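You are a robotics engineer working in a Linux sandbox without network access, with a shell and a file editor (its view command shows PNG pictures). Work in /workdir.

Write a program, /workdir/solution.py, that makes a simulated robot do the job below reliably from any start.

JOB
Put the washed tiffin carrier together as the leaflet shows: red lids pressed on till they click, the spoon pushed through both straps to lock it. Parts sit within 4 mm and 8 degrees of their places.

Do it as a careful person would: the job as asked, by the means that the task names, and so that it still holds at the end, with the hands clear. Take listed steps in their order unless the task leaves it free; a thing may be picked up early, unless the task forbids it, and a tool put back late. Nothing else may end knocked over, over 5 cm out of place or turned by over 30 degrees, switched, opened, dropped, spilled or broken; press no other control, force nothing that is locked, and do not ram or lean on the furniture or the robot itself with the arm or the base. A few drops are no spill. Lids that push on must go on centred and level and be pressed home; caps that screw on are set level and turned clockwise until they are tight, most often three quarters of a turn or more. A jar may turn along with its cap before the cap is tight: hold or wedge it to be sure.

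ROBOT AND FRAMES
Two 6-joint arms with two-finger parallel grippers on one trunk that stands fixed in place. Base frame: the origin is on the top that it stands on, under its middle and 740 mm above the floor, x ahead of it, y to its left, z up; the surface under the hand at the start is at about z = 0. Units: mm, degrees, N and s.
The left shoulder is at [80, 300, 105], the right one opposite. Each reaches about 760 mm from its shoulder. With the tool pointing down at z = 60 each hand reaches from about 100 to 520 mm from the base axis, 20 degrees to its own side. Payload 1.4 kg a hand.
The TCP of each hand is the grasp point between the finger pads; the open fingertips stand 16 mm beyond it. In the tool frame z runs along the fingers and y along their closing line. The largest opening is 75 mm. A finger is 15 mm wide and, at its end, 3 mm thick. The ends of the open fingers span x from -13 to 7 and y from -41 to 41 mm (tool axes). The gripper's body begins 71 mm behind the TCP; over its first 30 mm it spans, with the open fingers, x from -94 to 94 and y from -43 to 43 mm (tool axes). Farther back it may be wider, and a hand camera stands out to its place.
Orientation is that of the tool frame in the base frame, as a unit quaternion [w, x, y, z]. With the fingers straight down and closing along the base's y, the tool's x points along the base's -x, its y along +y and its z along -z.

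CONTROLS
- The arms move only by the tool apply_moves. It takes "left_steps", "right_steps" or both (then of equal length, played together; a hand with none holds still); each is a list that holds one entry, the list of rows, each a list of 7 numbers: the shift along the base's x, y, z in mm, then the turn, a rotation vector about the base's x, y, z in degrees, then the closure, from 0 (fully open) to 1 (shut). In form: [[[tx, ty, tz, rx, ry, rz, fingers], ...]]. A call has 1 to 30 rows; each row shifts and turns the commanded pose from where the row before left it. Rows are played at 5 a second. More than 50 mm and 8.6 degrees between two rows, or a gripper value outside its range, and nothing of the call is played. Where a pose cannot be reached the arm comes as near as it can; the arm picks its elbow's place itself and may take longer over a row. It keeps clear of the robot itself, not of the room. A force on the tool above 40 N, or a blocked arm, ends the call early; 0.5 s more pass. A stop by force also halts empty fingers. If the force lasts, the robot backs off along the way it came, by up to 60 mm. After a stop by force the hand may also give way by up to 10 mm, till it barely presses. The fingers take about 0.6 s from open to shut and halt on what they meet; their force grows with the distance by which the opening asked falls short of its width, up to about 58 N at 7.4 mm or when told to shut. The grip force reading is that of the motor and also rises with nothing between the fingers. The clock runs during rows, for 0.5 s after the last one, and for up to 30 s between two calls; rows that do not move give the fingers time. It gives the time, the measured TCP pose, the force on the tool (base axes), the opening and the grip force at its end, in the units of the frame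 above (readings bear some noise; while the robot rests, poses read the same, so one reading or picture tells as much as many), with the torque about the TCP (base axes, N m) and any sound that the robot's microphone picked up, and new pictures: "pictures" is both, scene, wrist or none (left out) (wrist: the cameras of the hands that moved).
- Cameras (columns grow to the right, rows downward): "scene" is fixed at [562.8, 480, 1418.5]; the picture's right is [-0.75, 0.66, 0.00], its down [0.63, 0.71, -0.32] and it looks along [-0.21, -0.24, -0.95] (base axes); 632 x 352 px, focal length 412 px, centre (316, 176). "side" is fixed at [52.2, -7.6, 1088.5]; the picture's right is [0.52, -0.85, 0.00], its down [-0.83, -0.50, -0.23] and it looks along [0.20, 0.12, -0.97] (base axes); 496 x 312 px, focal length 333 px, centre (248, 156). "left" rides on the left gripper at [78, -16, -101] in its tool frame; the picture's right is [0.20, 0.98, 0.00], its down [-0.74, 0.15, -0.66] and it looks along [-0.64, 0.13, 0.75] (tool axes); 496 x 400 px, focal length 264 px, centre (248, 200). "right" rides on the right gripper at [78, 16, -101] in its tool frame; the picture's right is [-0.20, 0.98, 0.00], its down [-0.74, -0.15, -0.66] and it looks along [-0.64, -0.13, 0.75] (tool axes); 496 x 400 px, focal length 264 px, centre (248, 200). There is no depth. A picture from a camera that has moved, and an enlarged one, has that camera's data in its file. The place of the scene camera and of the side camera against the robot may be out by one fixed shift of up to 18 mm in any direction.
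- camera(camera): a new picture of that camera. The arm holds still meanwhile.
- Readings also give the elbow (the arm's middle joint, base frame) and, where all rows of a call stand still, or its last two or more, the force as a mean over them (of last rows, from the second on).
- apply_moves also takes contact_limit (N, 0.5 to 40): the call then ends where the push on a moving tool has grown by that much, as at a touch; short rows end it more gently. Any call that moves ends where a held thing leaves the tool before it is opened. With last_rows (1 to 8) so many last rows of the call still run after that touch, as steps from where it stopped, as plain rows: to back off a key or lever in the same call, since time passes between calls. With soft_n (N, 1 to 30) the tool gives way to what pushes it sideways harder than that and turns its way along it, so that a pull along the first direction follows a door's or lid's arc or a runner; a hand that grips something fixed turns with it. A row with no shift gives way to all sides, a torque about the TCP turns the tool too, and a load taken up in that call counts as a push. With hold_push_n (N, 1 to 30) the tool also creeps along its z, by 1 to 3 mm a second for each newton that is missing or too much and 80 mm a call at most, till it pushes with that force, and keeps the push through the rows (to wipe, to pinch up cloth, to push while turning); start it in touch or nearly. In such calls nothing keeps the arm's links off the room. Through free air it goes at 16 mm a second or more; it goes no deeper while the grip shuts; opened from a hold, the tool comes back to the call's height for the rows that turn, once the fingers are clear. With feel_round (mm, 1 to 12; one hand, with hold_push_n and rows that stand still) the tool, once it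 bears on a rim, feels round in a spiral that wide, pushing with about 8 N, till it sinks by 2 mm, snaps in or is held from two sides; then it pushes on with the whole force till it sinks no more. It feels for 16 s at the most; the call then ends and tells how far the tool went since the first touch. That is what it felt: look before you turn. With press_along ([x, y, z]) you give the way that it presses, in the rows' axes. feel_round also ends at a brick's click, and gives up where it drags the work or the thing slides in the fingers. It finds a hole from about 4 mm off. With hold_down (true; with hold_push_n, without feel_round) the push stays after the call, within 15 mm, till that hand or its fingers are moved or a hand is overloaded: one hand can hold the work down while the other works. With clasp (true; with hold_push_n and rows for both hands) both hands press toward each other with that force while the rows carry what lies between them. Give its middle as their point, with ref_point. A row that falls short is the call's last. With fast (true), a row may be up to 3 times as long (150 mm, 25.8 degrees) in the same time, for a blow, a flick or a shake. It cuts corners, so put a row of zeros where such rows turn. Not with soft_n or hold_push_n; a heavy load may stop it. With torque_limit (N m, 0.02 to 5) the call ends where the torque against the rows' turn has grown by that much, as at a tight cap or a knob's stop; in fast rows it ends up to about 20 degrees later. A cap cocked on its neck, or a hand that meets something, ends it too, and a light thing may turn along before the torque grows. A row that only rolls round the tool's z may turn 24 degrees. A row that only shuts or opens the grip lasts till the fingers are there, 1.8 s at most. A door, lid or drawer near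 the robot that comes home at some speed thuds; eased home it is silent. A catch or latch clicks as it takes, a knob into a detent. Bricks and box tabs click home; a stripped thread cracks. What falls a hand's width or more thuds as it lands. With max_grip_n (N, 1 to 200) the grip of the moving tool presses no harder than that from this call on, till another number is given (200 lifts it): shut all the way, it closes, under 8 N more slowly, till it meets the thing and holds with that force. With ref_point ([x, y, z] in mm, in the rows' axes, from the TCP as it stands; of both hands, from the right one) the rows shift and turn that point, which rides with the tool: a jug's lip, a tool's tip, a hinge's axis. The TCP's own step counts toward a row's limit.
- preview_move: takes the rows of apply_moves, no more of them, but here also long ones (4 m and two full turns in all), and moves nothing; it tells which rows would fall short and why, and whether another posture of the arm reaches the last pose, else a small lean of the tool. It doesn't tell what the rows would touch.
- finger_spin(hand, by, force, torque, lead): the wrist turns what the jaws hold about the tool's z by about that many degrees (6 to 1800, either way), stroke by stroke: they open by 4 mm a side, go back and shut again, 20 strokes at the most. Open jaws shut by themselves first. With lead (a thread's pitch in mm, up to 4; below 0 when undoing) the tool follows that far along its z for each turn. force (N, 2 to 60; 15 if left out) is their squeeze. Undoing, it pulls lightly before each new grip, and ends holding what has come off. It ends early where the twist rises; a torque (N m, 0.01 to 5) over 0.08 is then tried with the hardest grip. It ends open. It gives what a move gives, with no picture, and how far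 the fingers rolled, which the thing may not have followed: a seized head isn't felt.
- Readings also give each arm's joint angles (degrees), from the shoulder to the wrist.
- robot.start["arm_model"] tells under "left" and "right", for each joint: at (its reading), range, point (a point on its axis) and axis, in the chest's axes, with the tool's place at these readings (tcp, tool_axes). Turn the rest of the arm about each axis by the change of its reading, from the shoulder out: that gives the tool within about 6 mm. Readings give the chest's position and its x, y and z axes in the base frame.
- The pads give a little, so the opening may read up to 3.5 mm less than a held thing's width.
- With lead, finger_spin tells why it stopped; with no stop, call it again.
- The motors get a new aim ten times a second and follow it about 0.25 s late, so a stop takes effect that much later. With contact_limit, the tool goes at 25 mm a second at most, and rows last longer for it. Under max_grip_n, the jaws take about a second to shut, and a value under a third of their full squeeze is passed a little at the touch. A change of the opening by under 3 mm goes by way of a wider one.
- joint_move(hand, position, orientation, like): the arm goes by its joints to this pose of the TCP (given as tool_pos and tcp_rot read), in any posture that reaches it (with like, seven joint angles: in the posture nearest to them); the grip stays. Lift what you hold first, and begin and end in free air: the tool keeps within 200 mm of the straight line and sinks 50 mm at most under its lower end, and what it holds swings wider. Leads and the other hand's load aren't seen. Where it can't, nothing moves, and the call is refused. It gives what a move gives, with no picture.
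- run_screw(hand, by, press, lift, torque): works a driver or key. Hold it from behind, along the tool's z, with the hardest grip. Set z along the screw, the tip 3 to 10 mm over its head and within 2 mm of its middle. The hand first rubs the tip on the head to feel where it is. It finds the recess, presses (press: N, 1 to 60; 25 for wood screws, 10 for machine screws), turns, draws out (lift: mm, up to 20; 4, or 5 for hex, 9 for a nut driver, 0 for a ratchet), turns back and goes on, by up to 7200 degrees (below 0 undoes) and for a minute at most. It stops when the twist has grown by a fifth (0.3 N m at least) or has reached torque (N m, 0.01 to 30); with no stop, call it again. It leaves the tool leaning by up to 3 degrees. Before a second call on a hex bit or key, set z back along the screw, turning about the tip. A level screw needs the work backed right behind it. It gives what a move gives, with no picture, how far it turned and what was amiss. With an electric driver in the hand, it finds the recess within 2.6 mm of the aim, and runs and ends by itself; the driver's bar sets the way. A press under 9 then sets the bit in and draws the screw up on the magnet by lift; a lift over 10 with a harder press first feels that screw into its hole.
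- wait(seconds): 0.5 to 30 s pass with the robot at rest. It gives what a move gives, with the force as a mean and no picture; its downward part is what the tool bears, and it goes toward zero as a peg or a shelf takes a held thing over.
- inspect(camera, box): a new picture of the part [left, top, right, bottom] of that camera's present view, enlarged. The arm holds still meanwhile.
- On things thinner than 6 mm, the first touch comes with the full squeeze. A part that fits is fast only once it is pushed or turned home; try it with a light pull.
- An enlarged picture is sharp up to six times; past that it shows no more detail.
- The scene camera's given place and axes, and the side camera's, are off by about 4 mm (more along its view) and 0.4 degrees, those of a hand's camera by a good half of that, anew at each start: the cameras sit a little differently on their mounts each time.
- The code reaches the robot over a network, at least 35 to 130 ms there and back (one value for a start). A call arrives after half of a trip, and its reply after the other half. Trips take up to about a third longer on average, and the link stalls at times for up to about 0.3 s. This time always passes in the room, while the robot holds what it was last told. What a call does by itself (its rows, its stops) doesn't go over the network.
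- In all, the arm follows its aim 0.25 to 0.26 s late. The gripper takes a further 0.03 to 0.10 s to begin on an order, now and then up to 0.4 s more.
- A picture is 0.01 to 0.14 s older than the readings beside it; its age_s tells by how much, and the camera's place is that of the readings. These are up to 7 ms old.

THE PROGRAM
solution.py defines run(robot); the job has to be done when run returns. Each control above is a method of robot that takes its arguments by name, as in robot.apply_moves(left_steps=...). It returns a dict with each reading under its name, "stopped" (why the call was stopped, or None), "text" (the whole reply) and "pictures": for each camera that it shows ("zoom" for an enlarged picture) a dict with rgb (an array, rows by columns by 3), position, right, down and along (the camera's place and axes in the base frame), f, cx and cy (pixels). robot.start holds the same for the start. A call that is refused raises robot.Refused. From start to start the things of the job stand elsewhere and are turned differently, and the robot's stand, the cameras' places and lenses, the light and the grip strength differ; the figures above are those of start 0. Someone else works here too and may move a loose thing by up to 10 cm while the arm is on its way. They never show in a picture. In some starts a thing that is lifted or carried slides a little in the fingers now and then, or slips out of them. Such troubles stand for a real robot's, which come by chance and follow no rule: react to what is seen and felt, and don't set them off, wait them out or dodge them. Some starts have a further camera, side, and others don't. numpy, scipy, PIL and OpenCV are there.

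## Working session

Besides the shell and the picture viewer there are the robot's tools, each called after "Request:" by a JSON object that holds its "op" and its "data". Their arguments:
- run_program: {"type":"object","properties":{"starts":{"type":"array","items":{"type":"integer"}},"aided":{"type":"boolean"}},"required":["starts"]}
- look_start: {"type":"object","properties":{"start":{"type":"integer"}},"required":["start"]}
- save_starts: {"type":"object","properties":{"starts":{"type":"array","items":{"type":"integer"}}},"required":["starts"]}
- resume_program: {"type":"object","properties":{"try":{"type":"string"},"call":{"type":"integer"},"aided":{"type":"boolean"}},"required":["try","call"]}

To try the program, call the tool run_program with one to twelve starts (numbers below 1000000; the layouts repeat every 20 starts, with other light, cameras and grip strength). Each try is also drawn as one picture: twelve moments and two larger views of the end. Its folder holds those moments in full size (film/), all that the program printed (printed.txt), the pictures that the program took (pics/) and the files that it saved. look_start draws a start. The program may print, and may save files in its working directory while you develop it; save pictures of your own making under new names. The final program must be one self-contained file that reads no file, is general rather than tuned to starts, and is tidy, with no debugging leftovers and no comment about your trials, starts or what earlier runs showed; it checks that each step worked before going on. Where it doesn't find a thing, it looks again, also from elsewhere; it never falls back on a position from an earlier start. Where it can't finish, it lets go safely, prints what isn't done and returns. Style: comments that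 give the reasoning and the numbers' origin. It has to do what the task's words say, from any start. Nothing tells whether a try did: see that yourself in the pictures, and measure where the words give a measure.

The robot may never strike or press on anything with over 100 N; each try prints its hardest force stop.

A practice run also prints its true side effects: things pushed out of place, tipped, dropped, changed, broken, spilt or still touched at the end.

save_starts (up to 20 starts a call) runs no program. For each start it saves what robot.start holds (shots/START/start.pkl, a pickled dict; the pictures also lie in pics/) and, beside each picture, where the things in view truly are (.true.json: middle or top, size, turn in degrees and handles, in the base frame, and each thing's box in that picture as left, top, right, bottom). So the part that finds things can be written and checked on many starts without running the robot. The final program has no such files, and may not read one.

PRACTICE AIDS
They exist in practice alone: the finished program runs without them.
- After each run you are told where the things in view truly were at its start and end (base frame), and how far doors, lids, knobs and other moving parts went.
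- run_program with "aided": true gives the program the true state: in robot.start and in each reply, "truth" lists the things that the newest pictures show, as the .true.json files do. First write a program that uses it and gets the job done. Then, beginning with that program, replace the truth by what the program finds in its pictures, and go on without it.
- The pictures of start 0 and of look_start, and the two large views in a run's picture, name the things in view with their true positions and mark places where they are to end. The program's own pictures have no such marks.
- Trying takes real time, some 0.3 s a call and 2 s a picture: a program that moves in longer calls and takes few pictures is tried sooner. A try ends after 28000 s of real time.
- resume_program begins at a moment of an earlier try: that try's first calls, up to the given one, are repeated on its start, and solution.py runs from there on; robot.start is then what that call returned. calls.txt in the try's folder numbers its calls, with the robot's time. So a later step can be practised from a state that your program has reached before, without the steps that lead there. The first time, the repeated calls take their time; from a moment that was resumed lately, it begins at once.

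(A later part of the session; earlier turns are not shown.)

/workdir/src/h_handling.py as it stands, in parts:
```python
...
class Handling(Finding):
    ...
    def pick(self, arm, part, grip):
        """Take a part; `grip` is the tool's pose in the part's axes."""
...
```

```bash
cd /workdir && cat src/z_debug.py; cat hz.py; cat mkres.sh; cat lg.sh
```

```text
# ---------------- development only ----------------
import pickle, time, sys, traceback
np.set_printoptions(suppress=True, linewidth=200, precision=2)
LOG = open('log.txt', 'w'); STATE = dict(n=0, t=0.0, pic=0)
def say(*a): print(f"[{STATE['n']} {STATE['t']:.0f}s]", *a, file=LOG, flush=True)
class Spy:
    def __init__(s, r): s.r = r; s.start = r.start; s.Refused = r.Refused; s.truth = r.start.get('truth')
    def __getattr__(s, name):
        def call(**k):
            STATE['n'] += 1; reply = getattr(s.r, name)(**k); STATE['t'] = reply.get('time_s', STATE['t'])
            if reply.get('truth'): s.truth = reply['truth']
            odd = {a: b for a, b in reply.items() if b is not None and not (a.startswith(('left_', 'right_', 'chest')) or a in ('text', 'time_s', 'pictures', 'truth') or 'joints allow' in a or 'times; it' in a or a in ('taken', 'head pan, tilt', 'stops so far'))}
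            if odd: say('  reply', str(odd)[:300])
            return reply
        return call
_snap = Cell.snap
def snap(self, name, box=None):
    p = _snap(self, name, box); p.n = STATE['n']; p.name = name; STATE['pic'] += 1; p.pic = STATE['pic']; return p
Cell.snap = snap
_see = Cell.see
def see(self, picture, camera, part, *a, **k):
    guess = self.belief.relative(part, camera)[0]; doubt = self.belief.doubt(part, camera); blockers = self.blockers(camera, part); before = part.local
    t = time.process_time(); global fit_pose; fits = []; plain = fit_pose
    def spy(*a, **k): f = plain(*a, **k); fits.append(f); return f
    fit_pose = spy
    try: fit = _see(self, picture, camera, part, *a, **k)
    finally: fit_pose = plain
    f = fit or max((f for f in fits if f), key=lambda f: f.score, default=None); n = getattr(picture, 'n', 0)
    say(f"  see {n} {part.kind.name}:", 'OK' if fit else 'NO', *[f and f"{f.support:.2f}/{f.surprise:.0f}/{f.count}" for f in fits], f and step_between(guess, f.in_camera).round(1), 'sd', np.sqrt(np.diag(doubt))[:3].round(1))
    STATE.setdefault('sees', []).append(dict(n=n, pic=getattr(picture, 'pic', 0), cam=getattr(picture, 'name', None), joints={a.name: a.joints for a in self.arms}, part=self.parts.index(part) if part in self.parts else -1, pose=part.pose, info=f and f.information, kind=part.kind.name, guess=guess, doubt=doubt, found=f and f.in_camera, ok=bool(fit), f=picture.f, centre=picture.centre, blockers=[(describe(s), T) for s, T in blockers], guessed=Outline(picture, part.shape, guess, blockers).pixels.astype(np.float32), pixels=f and Outline(picture, part.shape, f.in_camera, blockers).pixels.astype(np.float32), matched=f and f.matched))
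    with open('sees.pkl', 'ab') as out: pickle.dump(STATE['sees'].pop(), out)
    return fit
Cell.see = see
def shapes_by_name():
    d = {k: v.shape for k, v in globals().items() if isinstance(v, Kind)}
    d.update({f'F{s}': FINGERS[s] for s in BOTH}); d.update({f'P{s}': PALMS[s] for s in BOTH}); d['RAIL'] = RAIL; return d
def describe(s):
    if isinstance(s, Placed): return next((k for k, v in shapes_by_name().items() if v is s.inner), None), s.frame
    return ('rod', s.a, s.b, s.radius) if isinstance(s, Rod) else (None, None)
_glide = Cell.glide
def glide(self, arm, tool, point=(0, 0, 0), *a, **k):
    r = _glide(self, arm, tool, point, *a, **k); s, t = arm.miss(tool, point)
    say(f"    glide {arm.name[0]} z={carry(tool, point)[2]:.1f} miss", s.round(1), round(norm(t), 1), 'F', arm.force.round(0), r or ''); return r
Cell.glide = glide
def show_truth(cell, part):
    for x in cell.robot.truth or ():
        if norm(np.array(x['centre'][:2]) - part.place[:2]) < 12 and abs(x['foot_top_z'][0] - part.place[2]) < 8: say('   truth', x['name'], x['centre'], x['yaw'], x['tilt'], x['foot_top_z'], 'belief', part.place, round(yaw_of(part.pose), 1))
def traced(cls, name):
    plain = getattr(cls, name)
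    def call(self, arm, *a, **k):
        save_state(self)
        say(name.upper(), arm.name, getattr(getattr(a[0], 'kind', None), 'name', '') if a else ''); part = arm.held
        r = plain(self, arm, *a, **k)
        if name == 'place': show_truth(self, part)
        if name == 'pick': say('   width', arm.width)
        return r
    setattr(cls, name, call)
for _n in ('pick', 'place'): traced(Handling, _n)
def save_state(cell):
    with open(f'state_{STATE["n"]:04d}.pkl', 'wb') as out: pickle.dump(dump(cell), out)
def dump(cell):
    nodes = cell.belief.nodes; ix = lambda n: None if n is None else nodes.index(n)
    return dict(cov=cell.belief.covariance, nodes=[(type(n).__name__, getattr(getattr(n, 'kind', None), 'name', None), ix(n.parent), n.local, getattr(n, 'errors', None), getattr(n, 'home', None)) for n in nodes],
                parts=[ix(p) for p in cell.parts], trays=[ix(p) for p in cell.trays], missing=[ix(p) for p in cell.missing], room=cell.room.local,
                arms=[(a.aim, a.sag, a.opening, ix(a.held)) for a in cell.arms], joints=[a.joints for a in cell.arms], widths=[a.width for a in cell.arms],
                confirmed=[ix(p) for p in cell.parts if p.confirmed], lenses={k: (v.f, v.centre, v.frame, v.rgb.shape) for k, v in cell.lenses.items()})
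def restore(cell, d):
    kinds = {v.name: v for v in globals().values() if isinstance(v, Kind)}; nodes = cell.belief.nodes
    while len(nodes) > sum(n[1] is None for n in d['nodes']): nodes.pop(); cell.posts.pop('side'); cell.lenses.pop('side')
    while len(nodes) < len(d['nodes']) and d['nodes'][len(nodes)][1] is None: cell.posts['side'] = cell.belief.add(Node(None, np.eye(4)), *np.zeros(6))
    n = nodes[-1].slot.stop; cell.belief.covariance = cell.belief.covariance[:n, :n]
    cell.everything = [cell.belief.add(Part(kinds[k], None, np.eye(4)), *np.zeros(6)) for _, k, *_ in d['nodes'][len(nodes):]]
    for n, (_, _, parent, local, errors, home) in zip(nodes, d['nodes']):
        if errors is not None: n.errors, n.home = errors, home; n.set_joints(n.joints)
        else: n.parent, n.local = None if parent is None else nodes[parent], local
    cell.belief.covariance = d['cov']; cell.parts, cell.trays, cell.missing = ([nodes[k] for k in d[key]] for key in ('parts', 'trays', 'missing')); cell.room = Part(ROOM, cell.trays[0], d['room'])
    for a, (aim, sag, opening, held) in zip(cell.arms, d['arms']): a.aim, a.sag, a.opening, a.held = aim, sag, opening, None if held is None else nodes[held]
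    for a, q, w in zip(cell.arms, d.get('joints', ()), d.get('widths', ())): a.links.set_joints(q); a.width = w
    for k in d.get('confirmed', d['parts']): nodes[k].confirmed = True
    for k, (f, c, T, shape) in d.get('lenses', {}).items(): cell.lenses[k] = Picture(dict(rgb=np.zeros(shape, np.uint8), f=f, cx=c[0] + .5, cy=c[1] + .5, position=T[:3, 3], right=T[:3, 0], down=T[:3, 1], along=T[:3, 2]))
_put = Job.put
def put(self, seat):
    for part in self.parts if STATE.get('resumed') else ():
        if part.kind is seat.kind and part.parent is seat.base and norm(part.place - seat.pose[:3, 3]) < 18: seat.part = part; return part
    save_state(self); say('PUT', seat.kind.name, 'cpu', round(time.process_time())); return _put(self, seat)
Job.put = put
def resumed(robot, run, call):
    class Start:
        start = pickle.load(open(f'/workdir/shots/{int(run.split("start")[1]) % 20}/start.pkl', 'rb'))
    cell = Job(Start); restore(cell, pickle.load(open(f'/workdir/runs/{run}/state_{call:04d}.pkl', 'rb')))
    cell.robot = Spy(robot); STATE.update(n=call, resumed=True)
    return cell, next(p for p in cell.parts if p.kind is FRAME)
# offline harness: from hz import *; cell = load('017_start0', 435)
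import glob, pickle, os
_cwd = os.getcwd(); os.makedirs('/workdir/tmp/h', exist_ok=True); os.chdir('/workdir/tmp/h')
exec(''.join(open(f).read() for f in sorted(glob.glob('/workdir/src/[a-z]_*.py'))), globals())
os.chdir(_cwd)
def say(*a): print(*a)
class Fake:
    Refused = Exception; truth = None
    def __init__(s, n): s.start = pickle.load(open(f'/workdir/shots/{n % 20}/start.pkl', 'rb'))
def load(run, call, keep=False):
    cell = Job(Fake(int(run.split('start')[1])))
    restore(cell, pickle.load(open(f'/workdir/runs/{run}/state_{call:04d}.pkl', 'rb')))
    if not keep:
        for a in cell.arms: a.links.set_joints(REST)
    return cell
def part_of(cell, kind, k=0): return [p for p in cell.parts if p.kind is kind][k]
def sees(run):
    f = open(f'/workdir/runs/{run}/sees.pkl', 'rb'); R = []
    while True:
        try: R.append(pickle.load(f))
        except EOFError: return R
def goto(cell, run, n, R={}):
    """set the arms as at picture n; returns picture, arm"""
    R[run] = R.get(run) or sees(run); r = next(r for r in R[run] if r['n'] == n)
    files = [p for p in sorted(glob.glob(f'/workdir/runs/{run}/pics/*.png'), key=lambda p: int(os.path.basename(p).split('_')[0])) if not os.path.basename(p).startswith('000')]
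    for a in cell.arms:
        moved = norm((r['joints'][a.name] - a.joints) * MM_PER_DEGREE)
        if moved > 1.5: cell.belief.fade(a.tool, np.exp(-(moved + 20) / 300), *WOBBLE)
        a.links.set_joints(r['joints'][a.name])
    p = Picture(dict(rgb=cv2.imread(files[r['pic'] - 1])[..., ::-1], f=r['f'], cx=r['centre'][0] + .5, cy=r['centre'][1] + .5, position=(0, 0, 0), right=(1, 0, 0), down=(0, 1, 0), along=(0, 0, 1))); p.n = n
    return p, next(a for a in cell.arms if a.name == r['cam'])
def draw(cell, p, arm, parts, box=None, s=4, g=1.0):
    x0, y0, x1, y1 = box or (0, 0, p.width, p.height)
    im = cv2.resize(p.rgb[y0:y1, x0:x1, ::-1], None, fx=s, fy=s, interpolation=cv2.INTER_CUBIC); im = (255 * (im / 255.) ** g).astype(np.uint8)
    for k, part in enumerate(parts):
        for q in Outline(p, part.shape, cell.belief.relative(part, arm.camera)[0], cell.blockers(arm.camera, part)).pixels:
            cv2.circle(im, tuple((((q + .5 - (x0, y0)) * s - .5) * 16).round().astype(int).tolist()), 14, [(0, 255, 0), (255, 128, 0), (0, 0, 255), (255, 0, 255), (0, 255, 255)][k % 5], -1, cv2.LINE_AA, 4)
    return im
def show(ims, c=2):
    from mont import mont
    if os.path.exists('/workdir/tmp/a.png'): os.remove('/workdir/tmp/a.png')
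    mont('/workdir/tmp/a.png', ims, min(c, len(ims)))
#!/bin/bash
# mkres.sh RUN CALL : build solution.py that resumes from that saved state
cat > /workdir/er.py <<EOT
def run(robot):
    cell, frame = resumed(robot, '$1', $2)
    try: cell.pause(); ${3:-cell.assemble(frame)}; print('DONE')
    except Exception: say(traceback.format_exc()); print(traceback.format_exc()[-300:])
EOT
/workdir/build.sh er.py
#!/bin/bash
# lg.sh run [from call] [to call] : compact log
d=$(ls -d /workdir/runs/$1* | head -1)
awk -v a=${2:-0} -v b=${3:-99999} '{n=substr($1,2)+0; if ($1 ~ /^\[/ && n>=a && n<=b) print}' $d/log.txt | sed -E -e 's/  */ /g' -e 's/\[ /[/g' -e 's/ \]/]/g' -e 's/^\[([0-9]*) [0-9]*s\]/\1/' -e 's/(\.[0-9]{2})[0-9]{3,}/\1/g' | cut -c1-${W:-170}
```

```bash
cd /workdir && cp -r src tmp/src_ctx8_start
cat ed.py; cat tmp/sites.py; cat tmp/t2.py; cat e9.py; ./lg.sh 020 1238 1300 | grep -v glide | cut -c1-150 | head -50
```

```text
def sub(f,a,b,n=1):
    f='/workdir/src/'+f; s=open(f).read(); assert s.count(a)>=1,(f,a); open(f,'w').write(s.replace(a,b) if n==0 else s.replace(a,b,n))
def between(f,a,b,new):
    f='/workdir/src/'+f; s=open(f).read(); i=s.index(a); j=s.index(b,i+1) if b else len(s); open(f,'w').write(s[:i]+new+s[j:])
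from hz import *
import sys, time
cell=load('017_start0',435)
frame=part_of(cell,FRAME)
# rehearse the whole job on phantom parts
class Dry(Job):
    pass
def rehearse(cell, place):
    keep=cell.parts; out=[]
    fr=Part(FRAME,None,place); cell.parts=[fr]
    def put(seat):
        e=[(np.minimum(cell.rate_seat(a,seat,seat.kind.grips).max(axis=0),12)-seat.kind.costs).max() for a in cell.arms]
        out.append((seat.kind.name,e))
        p=Part(seat.kind,seat.base,inverse(seat.base.pose)@seat.pose@seat.on_way(seat.way,0)); cell.parts.append(p); return p
    cell.put=put; cell.rest=lambda a:None
    cell.assemble(fr); cell.parts=keep
    return out
if __name__=='__main__':
  room0=cell.trays[0].local.copy(), cell.trays[1].local.copy()
  for name,f,sh in (('A',(350,150,-90),0),('8',(315,132,-91),0),('14',(337,147,-93),0),('B',(300,0,-90),1),('B7',(282,1,-89),1),('3',(229,152,3),0),('5',(304,150,-5),0),('12',(392,146,0),0)):
    for t,l in zip(cell.trays,room0): t.local=shifted(l,np.array((-50,-150,0))*sh)
    t=time.time(); o=rehearse(cell,upright(f[0],f[1],0,f[2]))
    print(name,' '.join(f"{n[:4]}:{e[0]:.0f}/{e[1]:.0f}".replace('-inf','x') for n,e in o), round(time.time()-t))
from hz import *
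os.chdir('/workdir/tmp/h')
run='020_start0'; cell=load(run,1256,True); fr,ha,li,sp=(part_of(cell,k) for k in (FRAME,HANDLE,KNOB_LID,SPOON))
ims=[]
for n in (1261,1265,1266):
    p,arm=goto(cell,run,n); print(n,arm.name,arm.joints.round())
    cell.belief.loosen(arm.tool,2,2,2,.6,.6,.6)
    for part in (ha,li,fr): cell.see(p,arm.camera,part)
    print(step_between(np.eye(4),arm.tool.local))
    if n==1266: ims.append(draw(cell,p,arm,(fr,ha,sp,li),(0,0,350,170),4.5))
    if n==1265: ims.append(draw(cell,p,arm,(fr,ha,sp,li),(210,125,320,305),5,.7))
show(ims,1)
def run(robot):
    cell = Job(Spy(robot))
    try: cell.assemble(cell.prepare()); print('DONE')
    except Exception: say(traceback.format_exc()); print(traceback.format_exc()[-300:])
1238 see 1238 handle: OK 0.96/6/110 [2.2 -0.3 -0.4 0.2 0.3 -0.3] sd [1.1 1. 0.6]
1238 after True [-0.15 1.26 0.31 0.23]
1238 truth carrying handle [352.0, 151.0, 191.0] 90.0 1 [162.0, 219.0] belief [350.34 152.5 162.98] 89.7
1238 PUT spoon cpu 91
1238 fetch spoon right worth 3.61 wanted right 7.96 [233.93 -89.28 14.2] tilt 26.0 [86.45 -0. 10.95]
1238 PICK right spoon
1242 see 1242 spoon: OK 0.88/1/194 [-1.3 0.1 0.7 0. -0. 0.3] sd [2.4 1.6 5.]
1250 see 1250 spoon: OK 0.85/3/192 0.86/0/190 [-0.2 0.8 0.6 0. 0.1 -0.1] sd [1. 0.6 1.]
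1256 width 25.1
1256 PLACE right spoon
1258 see 1258 spoon: OK 0.64/2/182 0.67/3/183 [-1.2 -0. 0.2 0.5 -0.9 -0.1] sd [1.8 1.5 0.8]
1258 way 3 0 12.0
1261 see 1261 frame: OK 0.86/5/370 [-0.2 -1.7 0.2 0.1 -0.1 -0.2] sd [1. 1.1 0.9]
1261 way 3 0 12.0
1262 watch 11 1.11
1265 see 1265 spoon: OK 0.80/4/182 0.80/6/180 [-0.8 0.1 0.1 0.6 0.4 -0.1] sd [1.3 0.2 0.5]
1265 see 1265 frame: OK 0.64/2/307 0.64/1/290 [-0.5 -0.3 -0.8 0.1 0.1 -0.1] sd [0.7 0.9 0.8]
1266 see 1266 frame: OK 0.63/4/166 0.72/18/191 [0.2 -0.6 0.6 -0.1 -0.2 -0.1] sd [1. 0.9 0.6]
1266 see 1266 spoon: OK 0.67/89/169 0.92/14/183 [-0.8 5.3 -10.8 -14.6 0.7 7.2] sd [1.3 0.8 0.9]
1271 see 1271 spoon: OK 0.72/9/185 0.74/19/167 [-7.7 -3.3 0.6 0.8 -0.3 -7.5] sd [4.1 3.4 0.8]
1271 see 1271 frame: OK 0.77/14/201 0.77/4/193 [2.1 0.9 2.7 0.1 -0.4 0.2] sd [0.8 1. 0.8]
1272 see 1272 frame: OK 0.57/3/197 0.71/11/199 [9.3 7.2 -0.6 0. 0. -2.8] sd [0.4 0.7 0.4]
1272 see 1272 spoon: OK 0.80/8/155 0.93/4/156 [1.1 1.3 -0.9 -13. 0.5 -3.8] sd [1.7 0.8 0.5]
1280 see 1280 spoon: OK 0.71/15/69 0.89/8/67 [-3. -6.4 -7.5 3.7 -11.3 -2.2] sd [4.1 3.8 0.7]
1280 see 1280 frame: NO 0.60/67/316 0.61/14/362 [-12.2 -8.2 -1.1 -0.1 0.2 1.9] sd [0.9 1.6 0.8]
1281 see 1281 frame: OK 0.63/2/177 0.73/3/223 [0. 5.1 -0.3 -0. 0. 0.4] sd [0.6 1.3 0.3]
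1281 see 1281 spoon: OK 0.34/10/160 0.80/9/160 [3.2 1.2 5.7 -17.5 8.6 0.1] sd [4.6 1. 1.1]
1281 enter 156.2 0 False [149.92 1.62 13.62 3.38]
1284 see 1284 spoon: OK 0.66/6/81 0.91/6/70 [0.2 -1.4 -3.8 11.4 -10.8 -3.] sd [5.9 3.9 0.7]
1284 see 1284 frame: OK 0.31/12/278 0.65/16/360 [-9.8 -13. -0.8 -0.1 0.1 3.1] sd [0.9 1.6 0.9]
1285 see 1285 frame: OK 0.52/1/165 0.72/9/225 [9.8 7. -0.4 0. -0. -2.8] sd [1.8 1.2 0.4]
1285 see 1285 spoon: OK 0.37/4/163 0.83/13/178 [7.4 0.1 2.7 16.8 15.8 8.9] sd [6.4 1. 0.8]
1297 see 1297 spoon: OK 0.65/12/73 0.91/8/82 [-5.4 -2.5 4.2 12.1 -11.5 -2.8] sd [4.1 2.4 1.9]
1297 see 1297 frame: OK 0.50/9/252 0.69/11/281 [-8.7 -10.4 -1. -0. 0.1 -0.1] sd [1. 1.7 0.9]
1298 see 1298 frame: OK 0.65/5/183 0.72/14/218 [-1.1 -1.3 0.2 -0.1 -0.1 0.] sd [1.6 1.2 0.3]
1298 see 1298 spoon: OK 0.27/3/166 0.91/13/164 [-0. 2.9 2.9 -21.9 12.6 -4.8] sd [4. 0.7 0.9]
1298 enter 156.2 1 False [135.18 10.22 8.21 8.91]
```

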